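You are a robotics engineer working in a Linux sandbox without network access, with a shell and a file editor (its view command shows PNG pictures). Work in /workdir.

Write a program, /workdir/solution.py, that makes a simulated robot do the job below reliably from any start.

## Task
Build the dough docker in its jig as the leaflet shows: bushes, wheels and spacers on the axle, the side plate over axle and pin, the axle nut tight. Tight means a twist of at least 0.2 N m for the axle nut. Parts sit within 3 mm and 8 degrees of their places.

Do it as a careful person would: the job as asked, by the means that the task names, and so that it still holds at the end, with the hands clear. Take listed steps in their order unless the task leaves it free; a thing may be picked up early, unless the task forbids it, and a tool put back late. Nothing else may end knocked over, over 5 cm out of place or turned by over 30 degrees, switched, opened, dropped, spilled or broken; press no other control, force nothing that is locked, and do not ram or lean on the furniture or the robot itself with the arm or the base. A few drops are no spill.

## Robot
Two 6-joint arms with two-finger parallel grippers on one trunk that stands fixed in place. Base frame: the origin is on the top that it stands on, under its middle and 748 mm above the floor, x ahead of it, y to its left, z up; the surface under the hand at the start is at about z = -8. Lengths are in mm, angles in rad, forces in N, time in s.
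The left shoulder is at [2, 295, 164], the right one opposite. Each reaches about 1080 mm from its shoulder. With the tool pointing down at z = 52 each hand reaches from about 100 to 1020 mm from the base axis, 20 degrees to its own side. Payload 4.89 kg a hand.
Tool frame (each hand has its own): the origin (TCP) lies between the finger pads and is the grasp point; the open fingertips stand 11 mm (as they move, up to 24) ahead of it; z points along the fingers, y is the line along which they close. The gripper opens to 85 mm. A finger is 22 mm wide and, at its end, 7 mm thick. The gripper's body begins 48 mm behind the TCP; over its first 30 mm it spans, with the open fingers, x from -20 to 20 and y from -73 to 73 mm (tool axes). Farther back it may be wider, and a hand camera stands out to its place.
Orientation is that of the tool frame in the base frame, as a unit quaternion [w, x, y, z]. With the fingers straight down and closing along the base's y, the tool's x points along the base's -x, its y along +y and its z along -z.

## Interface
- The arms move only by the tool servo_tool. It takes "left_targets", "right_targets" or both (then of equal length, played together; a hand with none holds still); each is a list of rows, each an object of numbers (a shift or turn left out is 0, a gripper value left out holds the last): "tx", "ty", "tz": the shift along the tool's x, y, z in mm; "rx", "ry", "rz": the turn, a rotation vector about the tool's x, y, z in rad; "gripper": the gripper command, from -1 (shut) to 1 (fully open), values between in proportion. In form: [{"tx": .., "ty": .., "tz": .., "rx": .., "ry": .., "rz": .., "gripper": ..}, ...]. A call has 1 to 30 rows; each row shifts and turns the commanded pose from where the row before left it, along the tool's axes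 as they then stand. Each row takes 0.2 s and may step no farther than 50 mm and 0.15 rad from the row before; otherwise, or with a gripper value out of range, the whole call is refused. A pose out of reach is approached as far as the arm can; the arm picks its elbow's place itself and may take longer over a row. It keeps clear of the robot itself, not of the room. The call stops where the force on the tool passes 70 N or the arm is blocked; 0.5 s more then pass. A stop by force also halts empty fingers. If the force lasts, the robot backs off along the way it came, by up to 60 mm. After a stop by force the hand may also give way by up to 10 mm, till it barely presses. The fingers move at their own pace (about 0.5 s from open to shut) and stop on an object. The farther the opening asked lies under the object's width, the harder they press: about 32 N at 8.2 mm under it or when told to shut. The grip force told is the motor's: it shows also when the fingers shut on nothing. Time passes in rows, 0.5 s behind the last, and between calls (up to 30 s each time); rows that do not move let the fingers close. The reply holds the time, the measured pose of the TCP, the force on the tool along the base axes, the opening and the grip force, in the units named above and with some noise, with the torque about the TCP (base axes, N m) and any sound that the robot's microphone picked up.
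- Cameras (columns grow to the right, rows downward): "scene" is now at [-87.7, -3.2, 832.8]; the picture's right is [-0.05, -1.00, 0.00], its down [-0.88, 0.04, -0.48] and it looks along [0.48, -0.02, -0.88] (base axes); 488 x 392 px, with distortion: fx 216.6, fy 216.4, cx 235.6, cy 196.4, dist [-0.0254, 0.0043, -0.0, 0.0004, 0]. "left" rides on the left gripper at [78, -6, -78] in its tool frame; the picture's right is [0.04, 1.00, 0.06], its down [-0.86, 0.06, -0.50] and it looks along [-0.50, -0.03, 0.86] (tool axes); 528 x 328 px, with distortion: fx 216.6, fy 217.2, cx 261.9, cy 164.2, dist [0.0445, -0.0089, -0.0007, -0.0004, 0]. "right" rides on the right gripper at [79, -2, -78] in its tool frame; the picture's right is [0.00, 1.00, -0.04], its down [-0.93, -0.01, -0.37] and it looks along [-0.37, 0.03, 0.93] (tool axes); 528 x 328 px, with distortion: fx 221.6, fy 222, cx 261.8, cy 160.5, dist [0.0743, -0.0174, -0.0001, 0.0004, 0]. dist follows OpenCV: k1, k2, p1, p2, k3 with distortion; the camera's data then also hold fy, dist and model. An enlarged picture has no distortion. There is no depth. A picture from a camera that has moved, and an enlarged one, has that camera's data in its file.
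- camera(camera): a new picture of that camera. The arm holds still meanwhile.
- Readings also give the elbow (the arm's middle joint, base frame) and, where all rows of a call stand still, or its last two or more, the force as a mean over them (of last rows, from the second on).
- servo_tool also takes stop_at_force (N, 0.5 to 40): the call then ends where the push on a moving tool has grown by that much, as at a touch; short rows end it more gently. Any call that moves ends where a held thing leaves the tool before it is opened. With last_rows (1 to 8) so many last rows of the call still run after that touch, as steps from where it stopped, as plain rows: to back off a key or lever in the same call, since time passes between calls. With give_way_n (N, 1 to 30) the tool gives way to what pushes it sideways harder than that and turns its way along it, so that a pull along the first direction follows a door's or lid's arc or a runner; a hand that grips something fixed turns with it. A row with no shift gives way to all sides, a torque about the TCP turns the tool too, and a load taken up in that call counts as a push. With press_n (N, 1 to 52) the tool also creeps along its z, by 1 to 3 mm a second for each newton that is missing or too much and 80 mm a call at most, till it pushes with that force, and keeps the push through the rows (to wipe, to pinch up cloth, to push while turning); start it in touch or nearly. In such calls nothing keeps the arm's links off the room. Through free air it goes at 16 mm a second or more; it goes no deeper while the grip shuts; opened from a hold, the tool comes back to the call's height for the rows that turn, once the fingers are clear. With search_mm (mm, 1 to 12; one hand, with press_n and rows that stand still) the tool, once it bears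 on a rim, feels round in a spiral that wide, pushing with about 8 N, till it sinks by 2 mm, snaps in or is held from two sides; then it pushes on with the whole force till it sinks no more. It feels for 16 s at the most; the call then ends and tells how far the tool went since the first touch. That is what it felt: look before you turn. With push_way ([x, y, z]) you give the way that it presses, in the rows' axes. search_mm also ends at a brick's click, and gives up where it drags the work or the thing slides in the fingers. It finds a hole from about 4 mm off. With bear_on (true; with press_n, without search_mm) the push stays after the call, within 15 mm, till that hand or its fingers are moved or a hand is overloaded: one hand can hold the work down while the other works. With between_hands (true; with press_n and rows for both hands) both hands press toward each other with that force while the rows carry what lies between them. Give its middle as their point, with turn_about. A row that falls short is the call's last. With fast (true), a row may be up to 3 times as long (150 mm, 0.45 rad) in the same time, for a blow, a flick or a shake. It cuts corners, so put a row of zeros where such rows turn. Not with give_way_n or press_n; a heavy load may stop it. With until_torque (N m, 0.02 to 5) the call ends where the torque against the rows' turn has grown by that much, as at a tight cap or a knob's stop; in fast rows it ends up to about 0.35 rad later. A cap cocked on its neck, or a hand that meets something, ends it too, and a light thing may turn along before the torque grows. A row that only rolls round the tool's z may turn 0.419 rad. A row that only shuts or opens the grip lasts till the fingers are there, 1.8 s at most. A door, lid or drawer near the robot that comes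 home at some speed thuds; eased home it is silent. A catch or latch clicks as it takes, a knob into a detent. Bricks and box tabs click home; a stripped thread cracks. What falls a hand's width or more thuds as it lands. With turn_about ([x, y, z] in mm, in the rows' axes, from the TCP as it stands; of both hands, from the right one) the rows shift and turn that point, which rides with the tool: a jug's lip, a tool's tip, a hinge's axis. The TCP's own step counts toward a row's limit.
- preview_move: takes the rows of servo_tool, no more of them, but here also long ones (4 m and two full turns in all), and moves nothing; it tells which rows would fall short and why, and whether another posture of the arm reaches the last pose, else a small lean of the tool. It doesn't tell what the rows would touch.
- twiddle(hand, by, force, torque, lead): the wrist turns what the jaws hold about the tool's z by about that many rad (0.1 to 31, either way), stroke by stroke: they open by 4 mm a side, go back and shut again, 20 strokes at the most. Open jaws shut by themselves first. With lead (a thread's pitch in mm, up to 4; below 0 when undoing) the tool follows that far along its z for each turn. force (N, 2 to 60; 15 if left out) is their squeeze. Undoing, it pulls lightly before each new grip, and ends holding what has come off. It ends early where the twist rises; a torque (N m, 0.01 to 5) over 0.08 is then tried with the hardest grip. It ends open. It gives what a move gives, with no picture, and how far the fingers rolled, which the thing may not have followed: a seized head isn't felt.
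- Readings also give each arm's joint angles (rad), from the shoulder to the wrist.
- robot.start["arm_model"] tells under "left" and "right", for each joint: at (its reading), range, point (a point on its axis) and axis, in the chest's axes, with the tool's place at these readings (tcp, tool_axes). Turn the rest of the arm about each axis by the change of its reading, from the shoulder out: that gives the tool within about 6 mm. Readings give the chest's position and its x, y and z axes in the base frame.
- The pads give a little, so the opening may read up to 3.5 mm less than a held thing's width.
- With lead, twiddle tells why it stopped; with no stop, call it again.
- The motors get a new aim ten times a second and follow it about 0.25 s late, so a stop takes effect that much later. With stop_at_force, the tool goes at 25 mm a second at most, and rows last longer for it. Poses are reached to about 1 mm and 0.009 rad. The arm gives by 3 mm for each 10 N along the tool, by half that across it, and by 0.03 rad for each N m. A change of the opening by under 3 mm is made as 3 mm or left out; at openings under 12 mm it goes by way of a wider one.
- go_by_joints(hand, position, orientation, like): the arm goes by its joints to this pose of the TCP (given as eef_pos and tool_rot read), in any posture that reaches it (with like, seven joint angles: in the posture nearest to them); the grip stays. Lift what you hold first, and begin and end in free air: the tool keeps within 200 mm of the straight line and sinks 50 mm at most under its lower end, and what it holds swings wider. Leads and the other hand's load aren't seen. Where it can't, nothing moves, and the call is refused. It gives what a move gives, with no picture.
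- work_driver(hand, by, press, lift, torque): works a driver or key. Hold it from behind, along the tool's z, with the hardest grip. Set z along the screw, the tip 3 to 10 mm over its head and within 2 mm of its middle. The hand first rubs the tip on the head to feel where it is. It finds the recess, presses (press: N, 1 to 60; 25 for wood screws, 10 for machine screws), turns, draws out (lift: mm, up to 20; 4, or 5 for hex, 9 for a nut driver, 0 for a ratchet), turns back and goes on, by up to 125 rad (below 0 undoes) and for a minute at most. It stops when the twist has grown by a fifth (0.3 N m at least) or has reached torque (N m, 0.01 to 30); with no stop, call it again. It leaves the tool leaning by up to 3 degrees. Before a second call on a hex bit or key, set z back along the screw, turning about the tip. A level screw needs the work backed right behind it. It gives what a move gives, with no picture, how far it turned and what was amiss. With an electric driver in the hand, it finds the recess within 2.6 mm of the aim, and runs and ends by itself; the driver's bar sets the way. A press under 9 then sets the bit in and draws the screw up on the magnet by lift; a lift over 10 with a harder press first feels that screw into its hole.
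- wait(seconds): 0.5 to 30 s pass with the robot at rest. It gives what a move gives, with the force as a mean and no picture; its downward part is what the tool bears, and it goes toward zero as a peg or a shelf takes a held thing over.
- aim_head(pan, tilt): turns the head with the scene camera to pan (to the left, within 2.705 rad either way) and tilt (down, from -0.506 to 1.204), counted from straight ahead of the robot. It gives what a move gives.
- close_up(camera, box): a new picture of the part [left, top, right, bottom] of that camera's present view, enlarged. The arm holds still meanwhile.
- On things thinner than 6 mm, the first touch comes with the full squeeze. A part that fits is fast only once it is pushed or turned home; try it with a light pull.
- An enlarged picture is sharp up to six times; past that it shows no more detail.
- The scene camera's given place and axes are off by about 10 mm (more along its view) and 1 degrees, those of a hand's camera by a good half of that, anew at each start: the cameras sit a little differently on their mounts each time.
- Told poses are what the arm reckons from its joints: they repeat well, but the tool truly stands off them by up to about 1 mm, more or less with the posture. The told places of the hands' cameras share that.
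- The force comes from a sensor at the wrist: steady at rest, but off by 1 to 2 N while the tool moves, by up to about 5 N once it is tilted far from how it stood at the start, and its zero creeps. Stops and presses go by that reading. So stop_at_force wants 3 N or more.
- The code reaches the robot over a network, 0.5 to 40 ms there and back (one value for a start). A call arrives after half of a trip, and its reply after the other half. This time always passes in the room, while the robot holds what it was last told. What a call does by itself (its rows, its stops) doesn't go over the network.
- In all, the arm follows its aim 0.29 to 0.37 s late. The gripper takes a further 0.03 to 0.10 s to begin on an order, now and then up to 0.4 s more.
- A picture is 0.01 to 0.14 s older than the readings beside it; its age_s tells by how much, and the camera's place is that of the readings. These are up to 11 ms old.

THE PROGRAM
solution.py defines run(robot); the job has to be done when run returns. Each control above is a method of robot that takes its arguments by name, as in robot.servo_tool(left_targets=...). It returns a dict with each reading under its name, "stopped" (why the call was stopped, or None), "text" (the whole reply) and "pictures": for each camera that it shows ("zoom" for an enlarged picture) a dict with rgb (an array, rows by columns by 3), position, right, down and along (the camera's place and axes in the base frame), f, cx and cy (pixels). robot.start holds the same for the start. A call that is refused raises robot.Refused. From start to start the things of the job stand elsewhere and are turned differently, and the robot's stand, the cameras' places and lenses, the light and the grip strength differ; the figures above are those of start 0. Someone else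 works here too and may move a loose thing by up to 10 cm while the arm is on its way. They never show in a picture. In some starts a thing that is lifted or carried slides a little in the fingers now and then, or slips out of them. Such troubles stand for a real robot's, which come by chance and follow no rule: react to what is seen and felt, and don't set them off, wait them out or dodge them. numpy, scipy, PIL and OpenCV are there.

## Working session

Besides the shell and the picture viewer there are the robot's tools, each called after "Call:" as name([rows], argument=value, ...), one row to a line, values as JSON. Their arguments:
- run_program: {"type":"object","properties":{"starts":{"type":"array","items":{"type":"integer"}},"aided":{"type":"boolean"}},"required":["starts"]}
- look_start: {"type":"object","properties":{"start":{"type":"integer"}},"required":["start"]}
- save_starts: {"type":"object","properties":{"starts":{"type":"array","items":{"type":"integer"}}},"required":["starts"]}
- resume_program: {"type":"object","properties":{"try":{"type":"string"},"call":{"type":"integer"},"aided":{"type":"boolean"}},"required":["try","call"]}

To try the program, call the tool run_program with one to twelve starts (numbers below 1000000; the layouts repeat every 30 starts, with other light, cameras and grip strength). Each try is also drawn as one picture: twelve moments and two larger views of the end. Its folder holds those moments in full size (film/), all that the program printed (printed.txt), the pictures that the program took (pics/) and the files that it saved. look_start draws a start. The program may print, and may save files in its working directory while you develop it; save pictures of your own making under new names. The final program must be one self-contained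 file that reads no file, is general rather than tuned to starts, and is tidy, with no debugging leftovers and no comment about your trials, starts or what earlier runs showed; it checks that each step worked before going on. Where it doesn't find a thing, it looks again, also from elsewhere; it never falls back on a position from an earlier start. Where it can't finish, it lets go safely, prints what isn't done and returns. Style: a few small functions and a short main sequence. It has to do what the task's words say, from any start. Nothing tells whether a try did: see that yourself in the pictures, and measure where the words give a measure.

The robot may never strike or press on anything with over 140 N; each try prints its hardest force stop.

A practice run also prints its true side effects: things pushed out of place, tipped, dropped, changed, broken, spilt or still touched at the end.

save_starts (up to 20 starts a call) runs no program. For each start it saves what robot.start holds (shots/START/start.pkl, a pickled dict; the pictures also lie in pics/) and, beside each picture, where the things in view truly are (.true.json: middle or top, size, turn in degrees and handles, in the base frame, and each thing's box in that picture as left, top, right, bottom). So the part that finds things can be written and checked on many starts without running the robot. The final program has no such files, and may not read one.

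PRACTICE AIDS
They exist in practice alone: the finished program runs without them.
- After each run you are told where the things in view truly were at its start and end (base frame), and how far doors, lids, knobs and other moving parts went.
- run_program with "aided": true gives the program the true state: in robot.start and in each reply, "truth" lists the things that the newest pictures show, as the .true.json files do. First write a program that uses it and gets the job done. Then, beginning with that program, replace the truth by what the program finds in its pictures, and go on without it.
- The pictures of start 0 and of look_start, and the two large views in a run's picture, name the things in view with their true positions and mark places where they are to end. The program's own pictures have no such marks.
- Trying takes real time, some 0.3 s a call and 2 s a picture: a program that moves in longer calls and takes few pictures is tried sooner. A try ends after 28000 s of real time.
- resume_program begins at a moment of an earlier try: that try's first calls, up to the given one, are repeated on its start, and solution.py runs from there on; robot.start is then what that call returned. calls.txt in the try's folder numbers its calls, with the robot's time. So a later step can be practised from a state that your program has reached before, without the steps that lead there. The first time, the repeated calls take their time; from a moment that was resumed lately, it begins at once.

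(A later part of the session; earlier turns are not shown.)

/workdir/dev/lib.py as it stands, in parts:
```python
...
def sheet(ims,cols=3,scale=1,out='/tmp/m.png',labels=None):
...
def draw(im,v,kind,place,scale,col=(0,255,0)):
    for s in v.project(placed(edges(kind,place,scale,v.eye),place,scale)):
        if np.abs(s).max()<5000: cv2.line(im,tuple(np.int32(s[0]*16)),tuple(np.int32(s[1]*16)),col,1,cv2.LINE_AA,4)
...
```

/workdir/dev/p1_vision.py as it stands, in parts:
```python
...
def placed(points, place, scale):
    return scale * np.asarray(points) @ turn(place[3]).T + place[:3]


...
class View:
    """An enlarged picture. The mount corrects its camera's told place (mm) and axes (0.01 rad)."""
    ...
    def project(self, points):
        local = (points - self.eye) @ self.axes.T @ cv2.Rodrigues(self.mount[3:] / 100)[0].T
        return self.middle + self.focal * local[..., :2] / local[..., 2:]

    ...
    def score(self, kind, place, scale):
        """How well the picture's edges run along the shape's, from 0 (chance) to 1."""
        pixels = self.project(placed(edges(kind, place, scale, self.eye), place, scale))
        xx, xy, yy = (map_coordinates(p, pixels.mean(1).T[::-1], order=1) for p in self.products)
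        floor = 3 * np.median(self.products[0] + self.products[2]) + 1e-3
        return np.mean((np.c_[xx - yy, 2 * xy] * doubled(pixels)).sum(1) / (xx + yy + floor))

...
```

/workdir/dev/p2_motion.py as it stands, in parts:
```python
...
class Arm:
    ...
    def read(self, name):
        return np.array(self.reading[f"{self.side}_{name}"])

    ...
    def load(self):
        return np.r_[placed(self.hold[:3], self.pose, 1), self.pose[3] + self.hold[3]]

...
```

Call:
run_program(starts=[0], aided=true)

```text
start 0: the program ran to its end; ended at 756 s after 557 calls; force stops 0; side effects: none; picture: runs/009_start0/film.png
truly, at the start (base frame, mm): end bush middle [414.0, -274.0, -3.0], turned -53.0 degrees; pin wheel middle [125.0, -65.0, -1.0], turned -32.0 degrees; spacer ring middle [178.0, -6.0, -3.0], turned -53.0 degrees; pin wheel middle [408.0, 178.0, -1.0], turned 2.0 degrees; spacer ring middle [222.0, 307.0, -3.0], turned 155.0 degrees; spacer ring middle [206.0, -205.0, -3.0], turned -18.0 degrees; pin wheel middle [225.0, 121.0, -1.0], turned 129.0 degrees; spacer ring middle [467.0, -203.0, -3.0], turned -11.0 degrees; pin wheel middle [439.0, 64.0, -1.0], turned 104.0 degrees; end bush middle [364.0, 50.0, -3.0], turned 175.0 degrees; side plate middle [250.0, 43.0, -5.0], turned -99.0 degrees; axle nut middle [149.0, -218.0, -1.0], turned -153.0 degrees; leaflet middle [633.0, -33.0, 126.0], turned -93.0 degrees; docker frame middle [335.0, -71.0, 81.0], turned -96.0 degrees; wooden rest middle [392.0, -196.0, -1.0], turned -104.0 degrees
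truly, at the end (base frame, mm): pin wheel middle [252.0, -62.0, 52.0], turned -65.0 degrees; pin wheel middle [252.0, -62.0, 75.0], turned -8.0 degrees; pin wheel middle [252.0, -63.0, 121.0], turned 138.0 degrees; pin wheel middle [253.0, -62.0, 29.0], turned -144.0 degrees; spacer ring middle [252.0, -62.0, 40.0], turned 9.0 degrees; pin wheel middle [252.0, -62.0, 98.0], turned 84.0 degrees; side plate middle [277.0, -65.0, 141.0], turned -6.0 degrees; axle nut middle [207.0, -237.0, -1.0], turned -178.0 degrees; docker frame middle [336.0, -71.0, 81.0], turned -96.0 degrees; wooden rest middle [392.0, -196.0, -1.0], turned -104.0 degrees; leaflet middle [633.0, -33.0, 126.0], turned -93.0 degrees
step 2: the fingers missed the wheel
step 2: the wheel slipped out of the fingers
step 4: the wheel is no longer where it was
step 4: the wheel sits askew in the fingers
step 7: the left hand finds no clear way
step 11: the bush is no longer where it was
Stopped: the nut slipped out of the fingers. Not fitted: nut.
real 633 s, 557 calls, 154 pics
```

```bash
cd /workdir && cut -c1-260 runs/009_start0/log.txt | sed -n 1,175p
```

```text
   2 servo r t1 3  [500.1, -399.9, 400.1] F [0.3, 0.5, -0.2] gap 85.0 0.1  
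   4 servo l t4 10  [499.2, 400.9, 399.5] F [0.6, -0.2, 0.1] gap 85.0 0.1  
> find_leaflet ()
< find_leaflet None cpu 4.1
> find_jig ()
< find_jig None cpu 0.5
> measure_jig (left)
   8 servo l t13 14  [334.1, -72.5, 253.7] F [0.3, -0.2, 0.5] gap 85.0 0.0  
   13 servo l t16 10  [276.3, -60.4, 205.9] F [0.3, -0.4, 0.3] gap 85.0 0.1  
   17 servo l t18 4  [285.8, -33.4, 197.4] F [1.0, -1.3, -0.3] gap 85.0 0.1  
   21 servo l t23 22  [271.7, -37.8, 200.6] F [-0.2, -0.8, -0.1] gap 85.0 0.1  
   25 servo l t25 4  [275.9, -60.5, 205.7] F [0.2, 0.0, 0.0] gap 85.0 0.0  
   29 servo l t28 11  [251.1, -58.1, 195.4] F [0.3, 0.2, 0.2] gap 85.0 0.0  
< measure_jig None cpu 1.8
   33 servo l t33 15  [499.2, 399.2, 402.4] F [0.4, -0.2, 0.2] gap 85.0 0.1  
> measure_jig (right)
   35 servo l t34 1  [500.3, 399.1, 400.6] F [0.3, -0.5, 0.3] gap 85.0 0.0  
   37 servo r t37 10  [336.7, -68.3, 250.3] F [-0.2, -0.5, -0.5] gap 85.0 0.1  
   42 servo r t40 11  [276.3, -61.7, 200.9] F [-0.4, 0.7, 0.2] gap 85.0 0.1  
   46 servo r t42 4  [281.2, -90.1, 194.0] F [-0.6, 0.0, 0.6] gap 85.0 0.1  
   50 servo r t47 22  [266.7, -82.7, 196.9] F [0.0, 0.0, 1.1] gap 85.0 0.0  
   54 servo r t48 4  [276.7, -61.8, 200.9] F [0.0, 1.1, 0.1] gap 85.0 0.0  
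   58 servo r t51 10  [250.8, -58.9, 190.7] F [0.4, 0.6, 0.3] gap 85.0 0.2  
< measure_jig None cpu 1.7
   62 servo r t56 12  [501.5, -399.2, 400.9] F [-0.4, 1.5, -0.2] gap 85.0 0.1  
> adjust_scene_camera ()
< adjust_scene_camera None cpu 0.1
   65 servo r t57 1  [500.1, -399.0, 399.8] F [-0.1, 1.1, -0.6] gap 85.0 0.1  
> find_leaflet ()
< find_leaflet None cpu 3.7
> build (0)
> take (bush)
SURVEY bush 11 ((wheel,[124.8 -64.6 -7.0 0.08]),(spacer,[205.9 -205.9 -7.0 0.00]),(nut,[148.9 -218.4 -7.0 0.00]),(bush,[362.0 50.2 -7.0 0.00]),(spacer,[178.1 -6.2 -7.0 0.00]),(plate,[248.7 42.8 -7.0 1.42]),(wheel,[224.1 121.4 -7.0 0.37]),(bush,[411.5 -273.1 -7
> choose (bush)
< choose (right,[411.5 -273.1 -7.0 0.00],[411.5 -273.1 18.4 5.34 0.00],17.5,31.5,True) cpu 0.9
   83 servo r t75 9  [409.4, -273.7, 90.4] F [0.2, 0.7, 0.4] gap 85.0 0.1  
   84 servo r t76 1  [409.8, -274.4, 90.3] F [0.2, 0.3, 0.3] gap 32.0 0.0  
  SIGHT 85 bush [411.5 -273.1 -7.0 0.00] -> ('[1.9 -0.7 0.0 0.00]', 'score 0.85')
   86 servo r t77 1  [413.5, -273.8, 80.4] F [-0.2, 0.6, 0.2] gap 32.0 0.0  
   87 servo r t82 21 {'stop_at_force': 6} [414.1, -273.7, 17.9] F [-0.1, 1.2, -0.1] gap 32.0 0.2  
   88 servo r t84 1  [414.1, -273.7, 18.0] F [0.2, 0.7, 0.5] gap 17.6 31.7  
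   89 servo r t85 3  [413.1, -273.5, 90.3] F [0.1, 1.4, 0.2] gap 17.6 31.7  
< take right cpu 11.9
> lower (right,0)
   91 servo r t88 11  [252.4, -61.4, 203.5] F [0.5, 0.4, -0.3] gap 17.6 31.9  
  SIGHT 92 bush [252.0 -61.9 178.5 -5.44] -> ('[0.5 0.7 0.0 5.44]', 'score 0.76')
   93 servo r t88 1  [252.6, -62.4, 187.2] F [0.2, 1.0, 0.2] gap 17.6 31.8  
   94 servo r t92 30 {'stop_at_force': 6} [252.5, -62.1, 162.0] F [-0.3, 0.2, 1.0] gap 17.6 31.4 stopped in row 13 (right hand): the force on the tool changed by as much as was asked 
   95 servo r t103 2 {'press_n': 8, 'search_mm': 5} [250.8, -63.7, 105.8] F [1.7, 1.4, 0.3] gap 17.6 31.6 stopped in row 2 (right hand): it sank and bears again, or is held from two sides; the commanded pose is now the measured one ['the right tool went since 
   96 servo r t104 4 {'stop_at_force': 6} [250.6, -63.3, 111.2] F [3.0, 0.6, -0.6] gap 17.6 31.6  
< lower None cpu 0.1
   97 servo r t106 1  [250.2, -63.6, 111.7] F [-0.1, 0.4, 0.6] gap 29.6 0.1  
   98 servo r t107 4  [249.9, -63.7, 204.5] F [-0.5, 0.5, -0.1] gap 29.6 0.1  
> seated (right,0)
   100 servo r t108 2  [231.9, -59.3, 196.9] F [0.0, 0.8, 1.0] gap 29.6 0.1  
  SIGHT 101 bush [251.8 -62.0 13.5 -0.10] -> ('[0.1 0.4 0.0 0.10]', 'score 0.60')
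< seated True cpu 0.0
< build None cpu 12.0
> build (1)
> take (wheel)
> choose (wheel)
< choose (left,[405.1 177.8 -7.0 0.04],[405.1 177.8 15.1 0.04 0.00],50.9,64.9,True) cpu 0.9
   103 servo r t112 12  [502.0, -400.1, 399.7] F [0.5, 1.3, -0.4] gap 29.6 0.0  
   105 servo l t116 10  [406.3, 178.9, 87.9] F [0.4, -0.2, 0.3] gap 85.0 0.1  
   106 servo l t118 1  [405.2, 177.6, 87.9] F [0.2, 0.0, 0.3] gap 65.1 0.0  
  SIGHT 107 wheel [405.1 177.8 -7.9 0.04] -> ('[2.1 0.5 0.0 -0.00]', 'score 0.74')
   108 servo l t118 1  [407.6, 178.6, 76.1] F [0.1, 0.1, 1.0] gap 65.1 0.0  
   109 servo l t123 21 {'stop_at_force': 6} [407.9, 178.4, 15.3] F [0.4, 0.0, 0.8] gap 65.1 0.0  
   110 servo l t125 1  [407.3, 178.0, 16.1] F [0.0, 0.5, 4.2] gap 0.0 24.5  
   111 servo l t126 1  [407.1, 177.9, 15.9] F [0.4, -0.1, 0.1] gap 65.1 0.1  
   112 servo l t128 3  [407.4, 178.7, 85.3] F [0.3, 0.1, 0.0] gap 65.1 0.1  
!  take Trouble('the fingers missed the wheel')
> take (wheel)
> choose (wheel)
< choose (left,[436.4 64.2 -7.0 0.57],[436.4 64.2 15.1 6.22 0.00],50.9,64.9,True) cpu 0.9
   114 servo r t129 1  [499.6, -399.2, 400.4] F [-0.1, 0.7, 0.0] gap 29.6 0.0  
   116 servo l t131 3  [436.5, 63.2, 86.5] F [-0.1, -0.1, 0.1] gap 65.1 0.1  
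   117 servo l t131 1  [436.8, 63.6, 86.7] F [-0.2, 0.4, 0.4] gap 65.1 0.1  
  SIGHT 118 wheel [436.4 64.2 -7.9 0.57] -> ('[2.0 -0.0 0.0 -0.00]', 'score 0.81')
   119 servo l t132 1  [437.9, 64.6, 76.2] F [0.0, -0.4, 0.6] gap 65.1 0.0  
   120 servo l t137 21 {'stop_at_force': 6} [438.7, 64.4, 13.1] F [0.3, -0.1, 0.6] gap 65.1 0.0  
   121 servo l t139 1  [438.7, 64.5, 13.4] F [0.2, 0.1, 0.4] gap 51.1 31.3  
   122 servo l t140 3  [438.0, 63.9, 86.4] F [0.4, -0.4, -0.2] gap 11.3 4.0 stopped in row 3 (left hand): the held thing left the tool; the commanded pose is now the measured one 
!  take Trouble('the wheel slipped out of the fingers')
> take (wheel)
> choose (wheel)
< choose (left,[224.1 121.4 -7.0 0.37],[224.1 121.4 15.1 5.40 0.00],50.9,64.9,True) cpu 0.7
   124 servo l t143 7  [223.4, 121.1, 86.9] F [0.5, -0.8, 0.5] gap 0.0 26.2  
   125 servo l t144 1  [224.5, 121.3, 86.4] F [0.6, -0.4, 0.3] gap 65.1 0.1  
  SIGHT 126 wheel [224.1 121.4 -7.9 0.37] -> ('[0.3 -0.1 0.0 -0.00]', 'score 0.79')
   127 servo l t145 1  [223.6, 121.3, 77.2] F [0.0, -0.3, 0.6] gap 65.1 0.1  
   128 servo l t150 21 {'stop_at_force': 6} [224.3, 122.0, 14.3] F [0.4, -0.2, 0.7] gap 65.1 0.1  
   129 servo l t152 1  [224.2, 121.9, 14.3] F [0.4, 0.2, 0.1] gap 51.1 32.1  
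   130 servo l t153 3  [223.6, 121.7, 86.2] F [0.5, 0.1, 0.1] gap 51.1 31.7  
< take left cpu 0.8
> lower (left,1)
   132 servo l t156 11  [251.6, -63.0, 200.4] F [0.5, 0.1, -0.1] gap 51.1 31.9  
  SIGHT 133 wheel [252.2 -63.3 178.2 -5.13] -> ('[-0.2 0.1 0.0 5.66]', 'score 0.64')
   134 servo l t157 1  [252.0, -61.4, 183.6] F [0.7, 0.0, 0.5] gap 51.1 32.1  
   135 servo l t160 30 {'stop_at_force': 6} [251.4, -61.8, 159.7] F [-0.8, 0.3, 0.7] gap 51.1 31.4 stopped in row 13 (left hand): the force on the tool changed by as much as was asked 
   136 servo l t170 2 {'press_n': 8, 'search_mm': 5} [246.7, -62.2, 105.4] F [2.8, 0.4, 0.0] gap 51.1 32.0 stopped in row 2 (left hand): it sank and bears again, or is held from two sides; the commanded pose is now the measured one ['the left tool went since t
   137 servo l t171 3 {'stop_at_force': 6} [247.6, -62.5, 110.6] F [3.4, 1.8, -0.9] gap 51.1 32.0  
< lower None cpu 0.1
   138 servo l t172 1  [246.4, -62.6, 111.8] F [0.6, 0.0, 0.2] gap 62.8 0.1  
   139 servo l t173 4  [246.4, -62.5, 203.4] F [0.4, -0.1, -0.1] gap 62.8 0.1  
> seated (left,1)
   141 servo l t174 2  [232.4, -59.9, 197.2] F [-0.9, -0.2, -0.4] gap 62.8 0.1  
  SIGHT 142 wheel [251.6 -61.9 22.2 -0.10] -> ('[-1.0 -0.7 0.0 0.10]', 'score 0.65')
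< seated True cpu 0.1
< build None cpu 3.0
> build (2)
> take (spacer)
> choose (spacer)
< choose (right,[463.9 -202.3 -7.0 0.00],[463.9 -202.3 18.4 0.00 0.00],22.8,36.8,True) cpu 1.3
   144 servo l t179 15  [498.1, 401.4, 400.2] F [0.4, -0.4, 0.2] gap 62.8 0.1  
   146 servo r t182 10  [464.1, -202.2, 90.1] F [-0.1, 0.1, -0.4] gap 29.6 0.0  
   147 servo r t183 1  [464.1, -202.3, 90.2] F [-0.3, 0.5, -0.4] gap 36.7 0.0  
  SIGHT 148 spacer [463.9 -202.3 -7.0 0.00] -> ('[2.2 -1.2 0.0 0.00]', 'score 0.92')
   149 servo r t184 1  [466.3, -203.5, 80.5] F [-0.3, 1.4, 0.2] gap 36.7 0.0  
   150 servo r t189 21 {'stop_at_force': 6} [466.4, -203.4, 17.5] F [-0.2, 0.6, 0.2] gap 36.7 0.0  
   151 servo r t190 1  [466.4, -203.4, 17.7] F [-0.1, 1.0, 0.4] gap 22.6 31.6  
   152 servo r t191 3  [466.4, -203.6, 90.6] F [-0.3, 0.6, -0.1] gap 22.6 32.2  
< take right cpu 1.4
> lower (right,2)
   154 servo l t192 1  [499.8, 399.9, 400.0] F [0.6, -0.8, 0.1] gap 62.8 0.0  
   156 servo r t195 11  [252.0, -62.5, 204.1] F [0.1, 0.1, 0.1] gap 22.6 31.9  
  SIGHT 157 spacer [251.8 -62.5 179.4 -0.10] -> ('[-0.1 0.2 0.0 0.10]', 'score 0.72')
   158 servo r t196 1  [252.4, -62.3, 186.6] F [-0.1, 0.3, 0.9] gap 22.6 31.5  
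   159 servo r t199 30 {'stop_at_force': 6} [252.0, -62.3, 162.4] F [-0.4, 0.9, 0.3] gap 22.6 31.4 stopped in row 13 (right hand): the force on the tool changed by as much as was asked 
   160 servo r t210 2 {'press_n': 8, 'search_mm': 5} [250.8, -63.8, 105.5] F [2.2, 2.5, -0.1] gap 22.6 31.5 stopped in row 2 (right hand): it sank and bears again, or is held from two sides; the commanded pose is now the measured one ['the right tool went sinc
   161 servo r t212 4 {'stop_at_force': 6} [250.8, -63.9, 112.0] F [2.6, 2.8, -0.8] gap 22.6 31.8  
< lower None cpu 0.1
   162 servo r t213 1  [250.1, -64.0, 111.8] F [-0.1, 0.2, -0.3] gap 34.7 0.2  
   163 servo r t214 4  [249.7, -63.9, 204.1] F [0.2, 0.8, 0.0] gap 34.7 0.0  
> seated (right,2)
   165 servo r t216 2  [231.9, -59.6, 197.2] F [0.4, 0.2, 0.3] gap 34.7 0.0  
  SIGHT 166 spacer [251.8 -62.0 36.5 -0.10] -> ('[-0.6 -0.0 0.0 0.10]', 'score 0.65')
< seated True cpu 0.0
< build None cpu 1.5
> build (3)
> take (wheel)
> choose (wheel)
< choose (left,[407.2 178.2 -7.9 0.04],[407.2 178.2 14.2 0.04 0.00],50.9,64.9,True) cpu 0.4
   168 servo r t219 12  [500.1, -399.4, 401.3] F [0.0, 0.2, 0.5] gap 34.7 0.0  
   170 servo l t222 10  [406.6, 176.7, 86.7] F [0.5, -0.2, 0.1] gap 62.8 0.1  
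   171 servo l t223 1  [406.8, 177.6, 86.6] F [0.6, -0.3, 0.1] gap 65.9 0.1  
  SIGHT 172 wheel [407.2 178.2 -7.9 0.04] -> None
!  take Trouble('the wheel is no longer where it was')
> take (wheel)
> choose (wheel)
< choose (right,[124.8 -64.6 -7.0 0.08],[124.8 -64.6 15.1 0.71 0.00],50.9,64.9,True) cpu 0.2
   175 servo l t227 10  [500.3, 400.8, 399.6] F [0.4, -0.3, 0.2] gap 65.9 0.0  
   177 servo r t231 15  [124.3, -63.4, 88.7] F [0.1, 0.8, 0.1] gap 34.7 0.0  
   178 servo r t232 1  [124.4, -63.4, 88.7] F [-0.1, 0.7, -0.1] gap 64.7 0.1  
  SIGHT 179 wheel [124.8 -64.6 -7.0 0.08] -> ('[-0.3 -0.3 0.0 -0.00]', 'score 0.85')
   180 servo r t233 1  [124.6, -64.3, 77.1] F [-0.1, 0.8, 0.1] gap 64.7 0.2  
   181 servo r t238 21 {'stop_at_force': 6} [124.6, -63.6, 14.2] F [-0.7, 0.6, 0.2] gap 64.7 0.0  
   182 servo r t239 1  [124.6, -63.6, 14.3] F [-0.6, 0.4, 0.2] gap 51.1 32.1  
   183 servo r t241 3  [124.3, -65.3, 87.0] F [-0.6, 0.9, -0.1] gap 51.1 31.4  
< take right cpu 0.4
> lower (right,3)
   185 servo r t243 9  [251.7, -63.2, 200.2] F [0.6, 0.8, -0.7] gap 50.7 30.0  
  SIGHT 186 wheel [251.0 -64.3 178.9 -0.42] -> None
!  lower Trouble('the wheel sits askew in the fingers')
> set_down (right)
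   188 servo r t246 9  [274.8, -249.0, 86.1] F [-0.2, 0.6, -0.7] gap 50.7 30.4  
   189 servo r t252 22 {'stop_at_force': 5} [275.1, -249.0, 20.7] F [-0.1, 0.6, 0.3] gap 50.7 29.8  
   190 servo r t254 15 {'stop_at_force': 4} [275.3, -250.0, 13.8] F [0.0, 0.0, -0.1] gap 50.7 30.2 stopped in row 9 (right hand): the force on the tool changed by as much as was asked 
   191 servo r t255 1  [275.3, -250.1, 13.8] F [-0.3, 0.6, -0.3] gap 63.2 0.0  
   192 servo r t256 3  [275.1, -250.2, 86.2] F [0.1, 0.2, -0.6] gap 63.2 0.1  
< set_down None cpu 0.8
> seated (right,3)
   194 servo r t260 13  [231.1, -58.3, 197.1] F [-0.5, 0.5, 0.7] gap 63.2 0.0  
  SIGHT 195 wheel [251.8 -62.0 46.1 0.21] -> None
   197 servo r t261 6  [239.1, -90.5, 197.5] F [0.0, 0.0, 0.7] gap 63.2 0.0  
```

View /workdir/runs/009_start0/film.png

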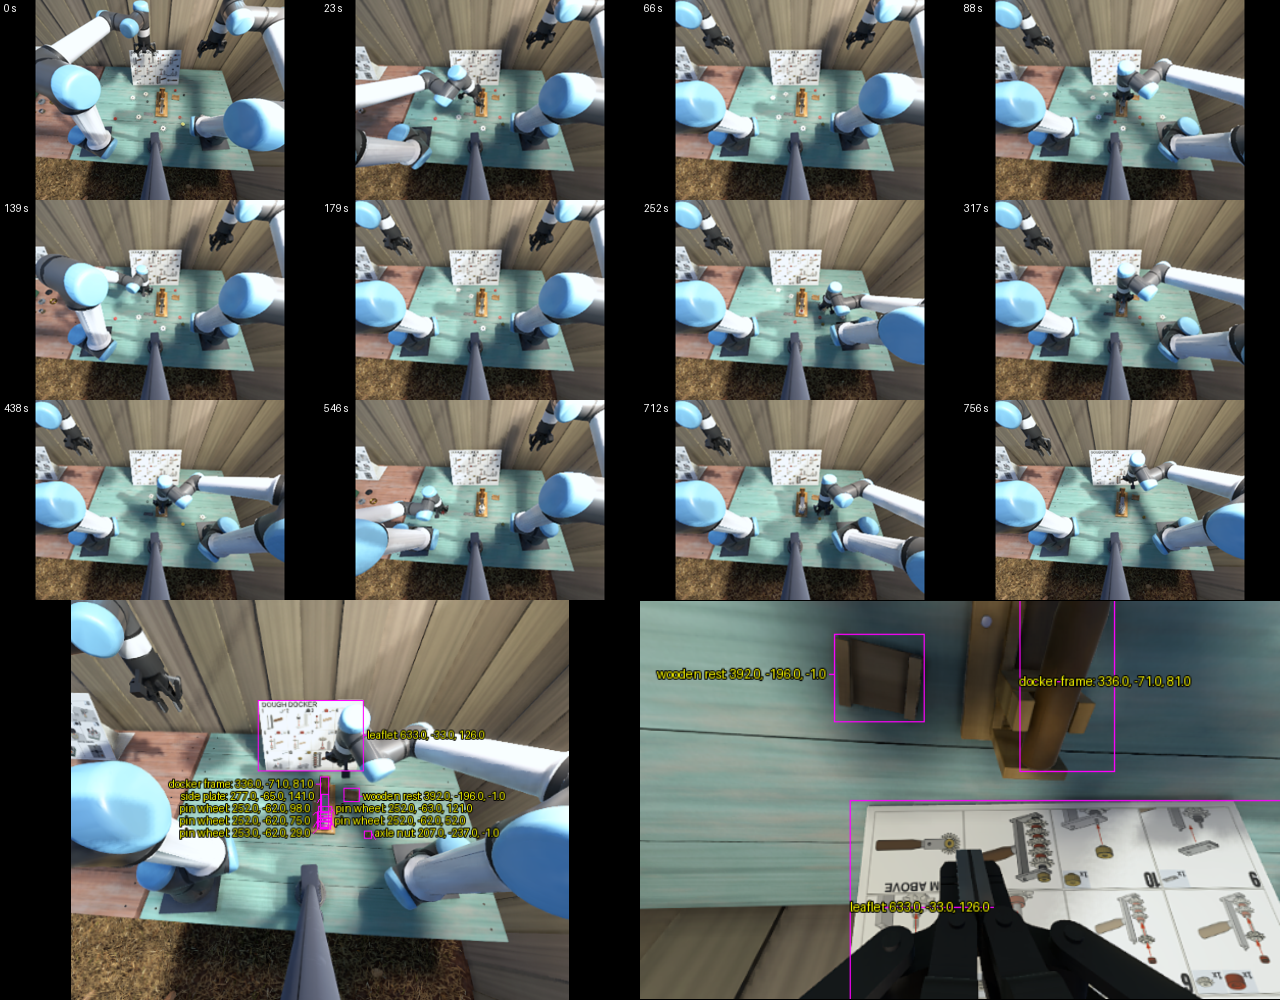

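```bash
cd /workdir && cat > dev/sv.py <<'E'
# sv.py RUN [filter-expr] : sheet of sightings
exec(open('/workdir/dev/lib.py').read())
run=sorted(glob.glob('/workdir/runs/'+sys.argv[1]))[-1]
d=pickle.load(open(run+'/dbg.pkl','rb')); ims=[];lab=[]
for s in d['sights']:
    if len(sys.argv)>2 and not eval(sys.argv[2],dict(s)): continue
    v=View(d['pics'][s['n']],s['mount']); im=v.rgb.copy()
    pl=s['guess'] if s['found'] is None else s['found']
    if len(sys.argv)<6: draw(im,v,s['kind'],pl,s['scale'],(255,0,0) if s['found'] is None else (0,255,0))
    ims.append(im); lab.append('%d %s %s %.2f'%(s['call'],s['side'],s['kind'],v.score(s['kind'],pl,s['scale'])))
sheet(ims,int(sys.argv[3]) if len(sys.argv)>3 else 5,float(sys.argv[4]) if len(sys.argv)>4 else 0.6,labels=lab)
E
python3 dev/sv.py 009_start0 "holds" 5 0.65; sed -n '176,$p' runs/009_start0/log.txt | grep -E "SIGHT|stopped|^!|preview|build|thud|sound" | sed 's/the force on the tool changed by as much as was asked/TOUCH/; s/; the commanded pose is now the measured one//' | cut -c1-330
```

```text
  SIGHT 198 wheel [251.8 -62.0 46.1 0.21] -> None
  SIGHT 201 wheel [251.8 -62.0 46.1 0.21] -> None
  SIGHT 205 wheel [274.6 -251.1 -7.0 -0.43] -> ('[-0.3 2.4 0.0 0.63]', 'score 0.83')
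  SIGHT 212 wheel [252.4 -62.7 178.7 0.21] -> ('[-0.2 0.5 0.0 -0.00]', 'score 0.56')
   214 servo r t285 30 {'stop_at_force': 6} [252.0, -61.9, 161.8] F [-0.4, -0.2, -0.1] gap 51.1 32.1 stopped in row 12 (right hand): TOUCH 
   215 servo r t295 2 {'press_n': 8, 'search_mm': 5} [247.8, -62.4, 105.7] F [2.0, 0.1, 0.3] gap 51.1 31.3 stopped in row 2 (right hand): it sank and bears again, or is held from two sides ['the right tool went since the first touch: [-4.5, -0.5, 0.3]']
  SIGHT 221 wheel [251.8 -62.0 46.1 0.21] -> ('[-1.1 -0.4 0.0 -0.08]', 'score 0.64')
< build None cpu 3.3
> build (4)
  SIGHT 225 spacer [178.1 -6.2 -7.0 0.00] -> ('[0.1 -0.0 0.0 0.00]', 'score 0.93')
  SIGHT 232 spacer [251.7 -62.5 178.3 -0.42] -> ('[-0.4 0.3 0.0 0.42]', 'score 0.68')
   234 servo r t320 30 {'stop_at_force': 6} [252.3, -62.0, 164.3] F [0.3, 0.1, -0.4] gap 21.8 31.7 stopped in row 12 (right hand): TOUCH 
   235 servo r t331 2 {'press_n': 8, 'search_mm': 5} [252.6, -63.8, 105.4] F [0.2, 1.7, 0.8] gap 21.8 31.7 stopped in row 2 (right hand): it sank and bears again, or is held from two sides ['the right tool went since the first touch: [-0.2, -2.4, 0.2]']
  SIGHT 241 spacer [251.8 -62.0 59.6 -0.10] -> ('[-0.5 0.3 0.0 0.10]', 'score 0.66')
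< build None cpu 1.1
> build (5)
  SIGHT 262 wheel [482.9 132.7 -7.9 0.01] -> ('[3.0 0.3 0.0 -0.00]', 'score 0.77')
  SIGHT 269 wheel [251.6 -63.7 177.7 -0.10] -> ('[0.1 0.2 0.0 0.63]', 'score 0.63')
  SIGHT 276 wheel [251.6 -61.9 68.4 -0.10] -> ('[-0.1 0.8 0.0 0.59]', 'score 0.64')
< build None cpu 11.9
> build (6)
   preview left hand would fall short: row 15, 16 (row 15: the arm would meet the other arm; short by 21.0 mm and 0.0 rad; no clear posture reaches the last pose from here; it does with the tool turned by [-0.24
   preview left hand would fall short: row 16, 17 (row 16: the arm would meet the other arm; short by 22.0 mm and 0.0 rad; no clear posture reaches the last pose from here; it does with the tool turned by [-0.24
   preview left hand would fall short: row 18, 19 (row 18: the arm would meet the other arm; short by 17.0 mm and 0.0 rad; no clear posture reaches the last pose from here; it does with the tool turned by [-0.24
   preview left hand would fall short: row 19, 20 (row 19: the arm would meet the other arm; short by 17.0 mm and 0.0 rad; no clear posture reaches the last pose from here; it does with the tool turned by [-0.24
   preview left hand would fall short: row 15 (row 15: the arm would meet the other arm; short by 42.0 mm and 0.087 rad; no clear posture reaches the last pose from here; it does with the tool turned by [-0.244,
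   preview left hand would fall short: row 16 (row 16: the arm would meet the other arm; short by 35.0 mm and 0.122 rad; no clear posture reaches the last pose from here; it does with the tool turned by [-0.244,
   preview left hand would fall short: row 15 (row 15: the arm would meet the other arm; short by 6.0 mm and 0.0 rad; no clear posture reaches the last pose from here; it does with the tool turned by [-0.244, 0.
   preview left hand would fall short: row 29 (row 29: the arm would meet the other arm; short by 9.0 mm and 0.017 rad; no clear posture reaches the last pose from here; it does with the tool turned by [-0.244, 
   preview left hand would fall short: row 29 (row 29: the arm would meet the other arm; short by 9.0 mm and 0.0 rad; no clear posture reaches the last pose from here; it does with the tool turned by [-0.244, 0.
   preview left hand would fall short: row 15 (row 15: the arm would meet the other arm; short by 12.0 mm and 0.017 rad; no clear posture reaches the last pose from here; it does with the tool turned by [-0.244,
   preview left hand would fall short: row 15 (row 15: the arm would meet the other arm; short by 28.0 mm and 0.035 rad; no clear posture reaches the last pose from here; it does with the tool turned by [-0.244,
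   preview left hand would fall short: row 28 (row 28: the arm would meet the other arm; short by 8.0 mm and 0.017 rad; no clear posture reaches the last pose from here; it does with the tool turned by [-0.244, 
   preview left hand would fall short: row 15 (row 15: the arm would meet the other arm; short by 8.0 mm and 0.0 rad; no clear posture reaches the last pose from here; it does with the tool turned by [-0.244, 0.
   preview left hand would fall short: row 16 (row 16: the arm would meet the other arm; short by 16.0 mm and 0.017 rad; no clear posture reaches the last pose from here; it does with the tool turned by [-0.244,
   preview left hand would fall short: row 28, 29 (row 28: the arm would meet the other arm; short by 23.0 mm and 0.017 rad; no clear posture reaches the last pose from here; it does with the tool turned by [-0.
   preview left hand would fall short: row 15 (row 15: the arm would meet the other arm; short by 12.0 mm and 0.017 rad; no clear posture reaches the last pose from here; it does with the tool turned by [-0.244,
   preview left hand would fall short: row 16 (row 16: the arm would meet the other arm; short by 7.0 mm and 0.035 rad; no clear posture reaches the last pose from here; it does with the tool turned by [-0.244, 
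   preview left hand would fall short: row 15 (row 15: the arm would meet the other arm; short by 80.0 mm and 0.14 rad; no clear posture reaches the last pose from here; it does with the tool turned by [-0.244, 
   preview left hand would fall short: row 16 (row 16: the arm would meet the other arm; short by 6.0 mm and 0.052 rad; no clear posture reaches the last pose from here; it does with the tool turned by [-0.244, 
   preview left hand would fall short: row 15 (row 15: the arm would meet the other arm; short by 6.0 mm and 0.0 rad; no clear posture reaches the last pose from here; it does with the tool turned by [-0.244, 0.
   preview left hand would fall short: row 16 (row 16: the arm would meet the other arm; short by 43.0 mm and 0.07 rad; no clear posture reaches the last pose from here; it does with the tool turned by [-0.244, 
   preview left hand would fall short: row 29 (row 29: the arm would meet the other arm; short by 15.0 mm and 0.052 rad; no clear posture reaches the last pose from here; it does with the tool turned by [-0.244,
   preview left hand would fall short: row 15 (row 15: the arm would meet the other arm; short by 44.0 mm and 0.087 rad; no clear posture reaches the last pose from here; it does with the tool turned by [-0.244,
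   preview left hand would fall short: row 29 (row 29: the arm would meet the other arm; short by 13.0 mm and 0.07 rad; no clear posture reaches the last pose from here; it does with the tool turned by [-0.244, 
   preview left hand would fall short: row 16 (row 16: the arm would meet the other arm; short by 20.0 mm and 0.087 rad; no clear posture reaches the last pose from here; it does with the tool turned by [-0.244,
!  take Trouble('the left hand finds no clear way')
  SIGHT 307 spacer [205.9 -205.9 -7.0 0.00] -> ('[0.3 0.7 0.0 0.00]', 'score 0.94')
   315 servo r t406 15 {'stop_at_force': 4} [225.1, -199.4, 20.4] F [0.2, -0.1, -0.3] gap 23.0 31.7 stopped in row 9 (right hand): TOUCH 
  SIGHT 321 spacer [219.8 -199.1 -7.0 0.00] -> ('[0.2 -0.0 0.0 -0.00]', 'score 0.89')
  SIGHT 328 spacer [253.2 -61.2 178.8 -3.25] -> ('[-0.4 -1.0 0.0 3.25]', 'score 0.73')
  SIGHT 335 spacer [251.8 -62.0 82.6 -0.10] -> ('[0.4 0.3 0.0 0.10]', 'score 0.62')
< build None cpu 3.5
> build (7)
  SIGHT 341 wheel [411.7 16.0 -7.9 0.14] -> ('[2.0 0.3 0.0 -0.00]', 'score 0.78')
  SIGHT 350 wheel [252.3 -62.4 178.0 -4.82] -> ('[-0.4 0.5 0.0 5.04]', 'score 0.67')
  SIGHT 357 wheel [251.6 -61.9 91.5 0.21] -> ('[-0.4 0.5 0.0 0.00]', 'score 0.60')
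< build None cpu 0.6
> build (8)
  SIGHT 405 spacer [220.6 307.2 -7.9 0.00] -> ('[0.6 -0.5 0.0 0.00]', 'score 0.93')
   413 servo l t535 15 {'stop_at_force': 4} [276.0, 250.0, 18.3] F [1.2, -0.2, 0.9] gap 22.6 31.8 stopped in row 10 (left hand): TOUCH 
  SIGHT 419 spacer [271.0 251.3 -7.9 -6.28] -> ('[-0.1 0.2 0.0 6.28]', 'score 0.94')
  SIGHT 426 spacer [252.6 -62.3 177.7 6.18] -> ('[0.5 0.6 0.0 -6.18]', 'score 0.73')
  SIGHT 433 spacer [251.6 -61.9 105.0 -0.10] -> ('[-0.8 -0.1 0.0 0.10]', 'score 0.70')
< build None cpu 29.2
> build (9)
  SIGHT 439 wheel [199.0 -384.3 -7.0 0.28] -> ('[-0.3 1.4 0.0 -0.01]', 'score 0.83')
   447 servo r t588 13 {'stop_at_force': 4} [300.3, -299.8, 18.5] F [0.0, 0.0, 0.4] gap 51.1 32.0 stopped in row 8 (right hand): TOUCH 
  SIGHT 455 wheel [292.2 -301.8 -7.9 0.27] -> ('[0.0 -0.3 0.0 -0.00]', 'score 0.84')
  SIGHT 462 wheel [251.7 -62.1 178.1 -0.10] -> ('[-0.2 0.4 0.0 0.62]', 'score 0.63')
   464 servo l t620 25 {'stop_at_force': 6} [252.2, -62.6, 137.1] F [0.1, 0.1, 1.0] gap 51.1 31.5 stopped in row 25 (left hand): TOUCH 
  SIGHT 469 wheel [251.6 -61.9 114.6 -0.10] -> ('[-0.5 -0.3 0.0 0.64]', 'score 0.54')
< build None cpu 1.7
> build (10)
  SIGHT 473 bush [438.3 211.5 -7.9 0.00] -> None
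!  take Trouble('the bush is no longer where it was')
  SIGHT 478 bush [361.9 50.1 -7.9 0.00] -> ('[1.4 -0.2 0.0 0.00]', 'score 0.91')
  SIGHT 485 bush [251.0 -62.7 177.6 -0.10] -> ('[0.0 0.2 0.0 0.10]', 'score 0.74')
  SIGHT 492 bush [251.6 -61.9 128.1 -0.10] -> ('[0.2 -0.1 0.0 0.10]', 'score 0.57')
< build None cpu 2.4
> build (11)
  SIGHT 496 plate [248.7 42.8 -7.9 1.42] -> ('[0.8 0.4 0.0 -0.01]', 'score 0.94')
  SIGHT 503 plate [275.0 -64.9 178.1 -3.25] -> ('[0.2 0.3 0.0 6.28]', 'score 0.78')
  SIGHT 510 plate [276.5 -64.5 138.2 -0.10] -> ('[0.8 -0.2 0.0 3.14]', 'score 0.70')
< build None cpu 0.9
> build (12)
  SIGHT 516 nut [149.0 -218.5 -7.0 0.00] -> ('[0.1 0.5 0.0 0.00]', 'score 0.76')
   526 servo r t707 17 {'stop_at_force': 4} [199.2, -200.1, 23.3] F [0.9, 0.4, 0.2] gap 25.0 31.9 stopped in row 11 (right hand): TOUCH 
  SIGHT 530 nut [194.4 -199.8 -7.0 -0.00] -> ('[-0.1 0.1 0.0 0.00]', 'score 0.78')
   536 servo r t728 15 {'stop_at_force': 4} [199.8, -199.4, 23.6] F [0.7, 0.4, 1.1] gap 25.0 31.4 stopped in row 10 (right hand): TOUCH 
  SIGHT 542 nut [194.2 -199.3 -7.0 -0.00] -> ('[0.2 -0.1 0.0 0.00]', 'score 0.79')
   548 servo r t748 1  [198.4, -199.7, 95.3] F [0.9, -0.5, -0.6] gap 0.0 26.1 stopped in row 1 (right hand): the held thing left the tool 
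!  set_down Trouble('the nut slipped out of the fingers')
!  build Trouble('the nut slipped out of the fingers')
```

View /tmp/m.png

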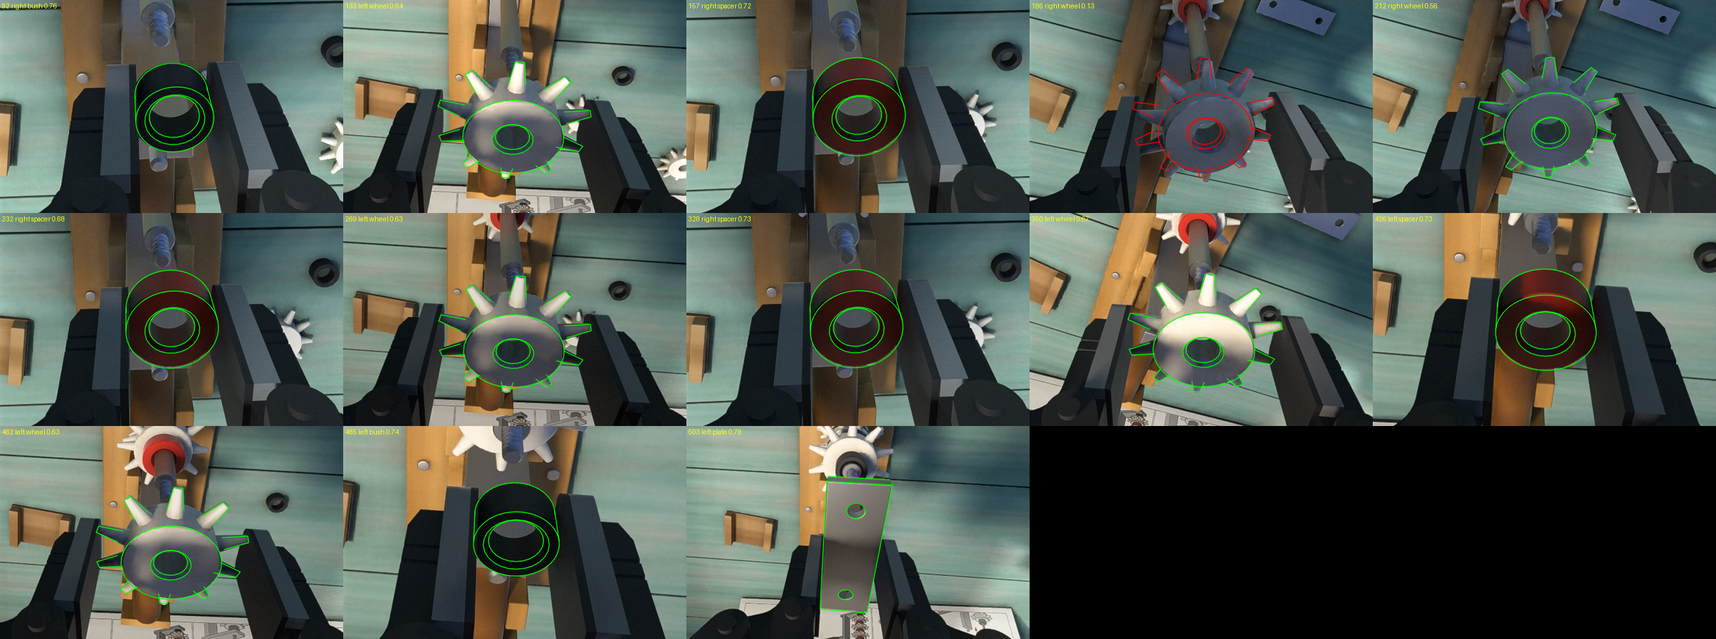

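```bash
cd /workdir && cat > /tmp/b.py <<'E'
exec(open('/workdir/dev/lib.py').read())
d=pickle.load(open('/workdir/runs/009_start0/dbg.pkl','rb'))
sheet([p['rgb'][::-1,::-1] for p in d['pics'][-7:-1]],3,1.25)
E
python3 /tmp/b.py; grep -n -B3 -m1 "would meet" runs/009_start0/log.txt | cut -c1-200;  sed -n '/> build (8)/,/SIGHT 405/p' runs/009_start0/log.txt | cut -c1-200
```

```text
261-> take (spacer)
262-> choose (spacer)
263-< choose (left,[205.9 -205.9 -7.0 0.00],[205.9 -205.9 18.4 2.83 0.00],22.8,36.8,True) cpu 0.4
264:   preview left hand would fall short: row 15, 16 (row 15: the arm would meet the other arm; short by 21.0 mm and 0.0 rad; no clear posture reaches the last pose from here; it does with the tool t
> build (8)
> take (spacer)
   359 servo l t478 15  [499.8, 400.2, 400.2] F [0.2, -0.3, -0.1] gap 62.8 0.1  
SURVEY spacer 5 ((bush,[438.3 211.5 -7.0 0.00]),(nut,[148.9 -218.3 -7.0 0.00]),(bush,[362.0 50.1 -7.0 0.00]),(nut,[233.0 -22.3 -7.0 0.00]),(plate,[248.7 42.8 -7.0 1.42])) wood 931
   382 servo l t496 7  [438.8, 159.7, 418.3] F [0.0, -0.2, 0.1] gap 62.8 0.2  
   384 servo r t499 7  [439.6, -159.8, 420.6] F [0.7, 0.3, 0.2] gap 35.1 0.1  
SURVEY spacer 7 ((bush,[438.3 211.5 -7.0 0.00]),(wheel,[199.0 -384.3 -7.0 0.28]),(nut,[149.0 -218.5 -7.0 0.00]),(bush,[361.9 50.1 -7.0 0.00]),(nut,[233.2 -22.4 -7.0 0.00]),(plate,[248.7 42.8 -7.0 1.42
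> choose (spacer)
< choose (left,[220.6 307.2 -7.0 0.00],[225.1 305.7 20.5 5.97 0.30],22.8,36.8,False) cpu 0.4
   401 servo r t513 7  [500.7, -400.2, 399.6] F [0.4, 0.4, 0.4] gap 35.1 0.1  
   403 servo l t516 11  [223.6, 304.4, 92.9] F [1.6, -0.3, 0.5] gap 62.8 0.0  
   404 servo l t517 1  [223.7, 304.4, 92.8] F [1.5, -0.1, 0.2] gap 36.7 0.0  
  SIGHT 405 spacer [220.6 307.2 -7.9 0.00] -> ('[0.6 -0.5 0.0 0.00]', 'score 0.93')
```

View /tmp/m.png

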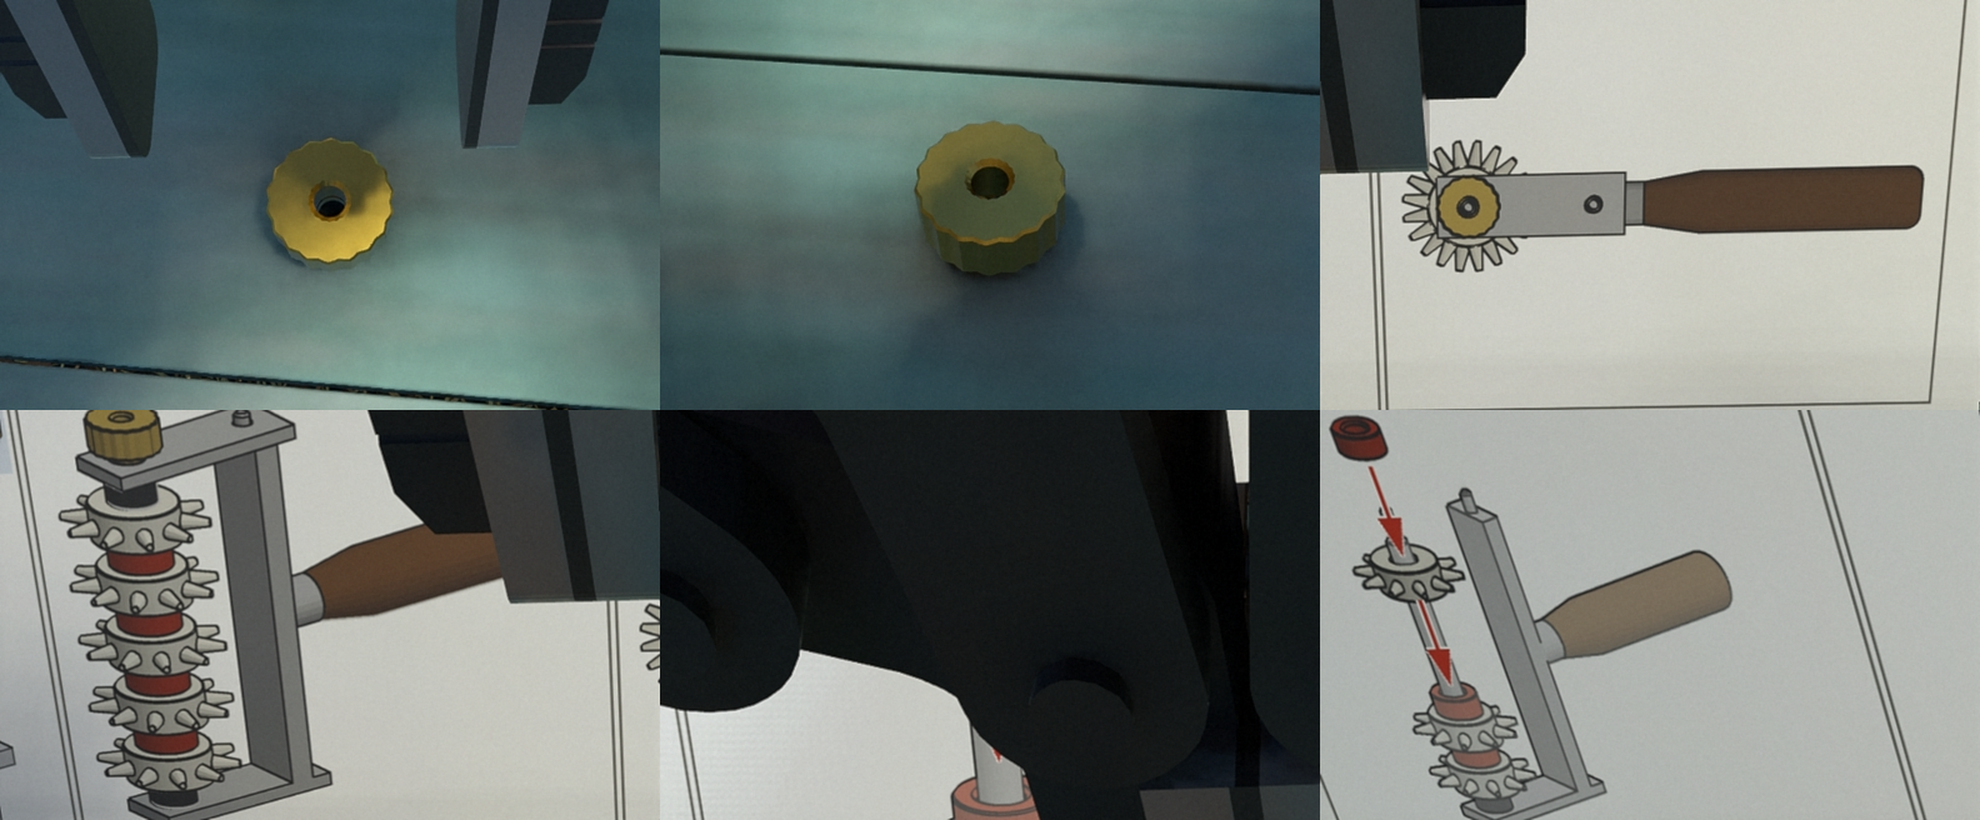

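```bash
cd /workdir && cat > /tmp/b.py <<'E'
exec(open('/workdir/dev/lib.py').read())
d=pickle.load(open('/workdir/runs/009_start0/dbg.pkl','rb'))
pl,sc=d['fix']['leaflet']; ims=[]
for p,(y0,s0,half) in ((d['pics'][-5],(-120,53,22)),(d['pics'][-4],(-28,55,42))):
    v=View(p,d['arms']['right'][2])
    ys,ss=np.meshgrid(np.linspace(y0+half,y0-half,800),np.linspace(s0+half,s0-half,800))
    up=np.array([155,0,264])/306.
    P=np.array([-97,0,3])+ss.ravel()[:,None]*up+ys.ravel()[:,None]*[0,1,0]
    c,r=v.project(placed(P,pl,sc)).T
    ims.append(cv2.remap(v.rgb,np.float32(c.reshape(800,800)),np.float32(r.reshape(800,800)),cv2.INTER_CUBIC))
sheet(ims,2,1)
E
python3 /tmp/b.py
```

```text
(no output)
```

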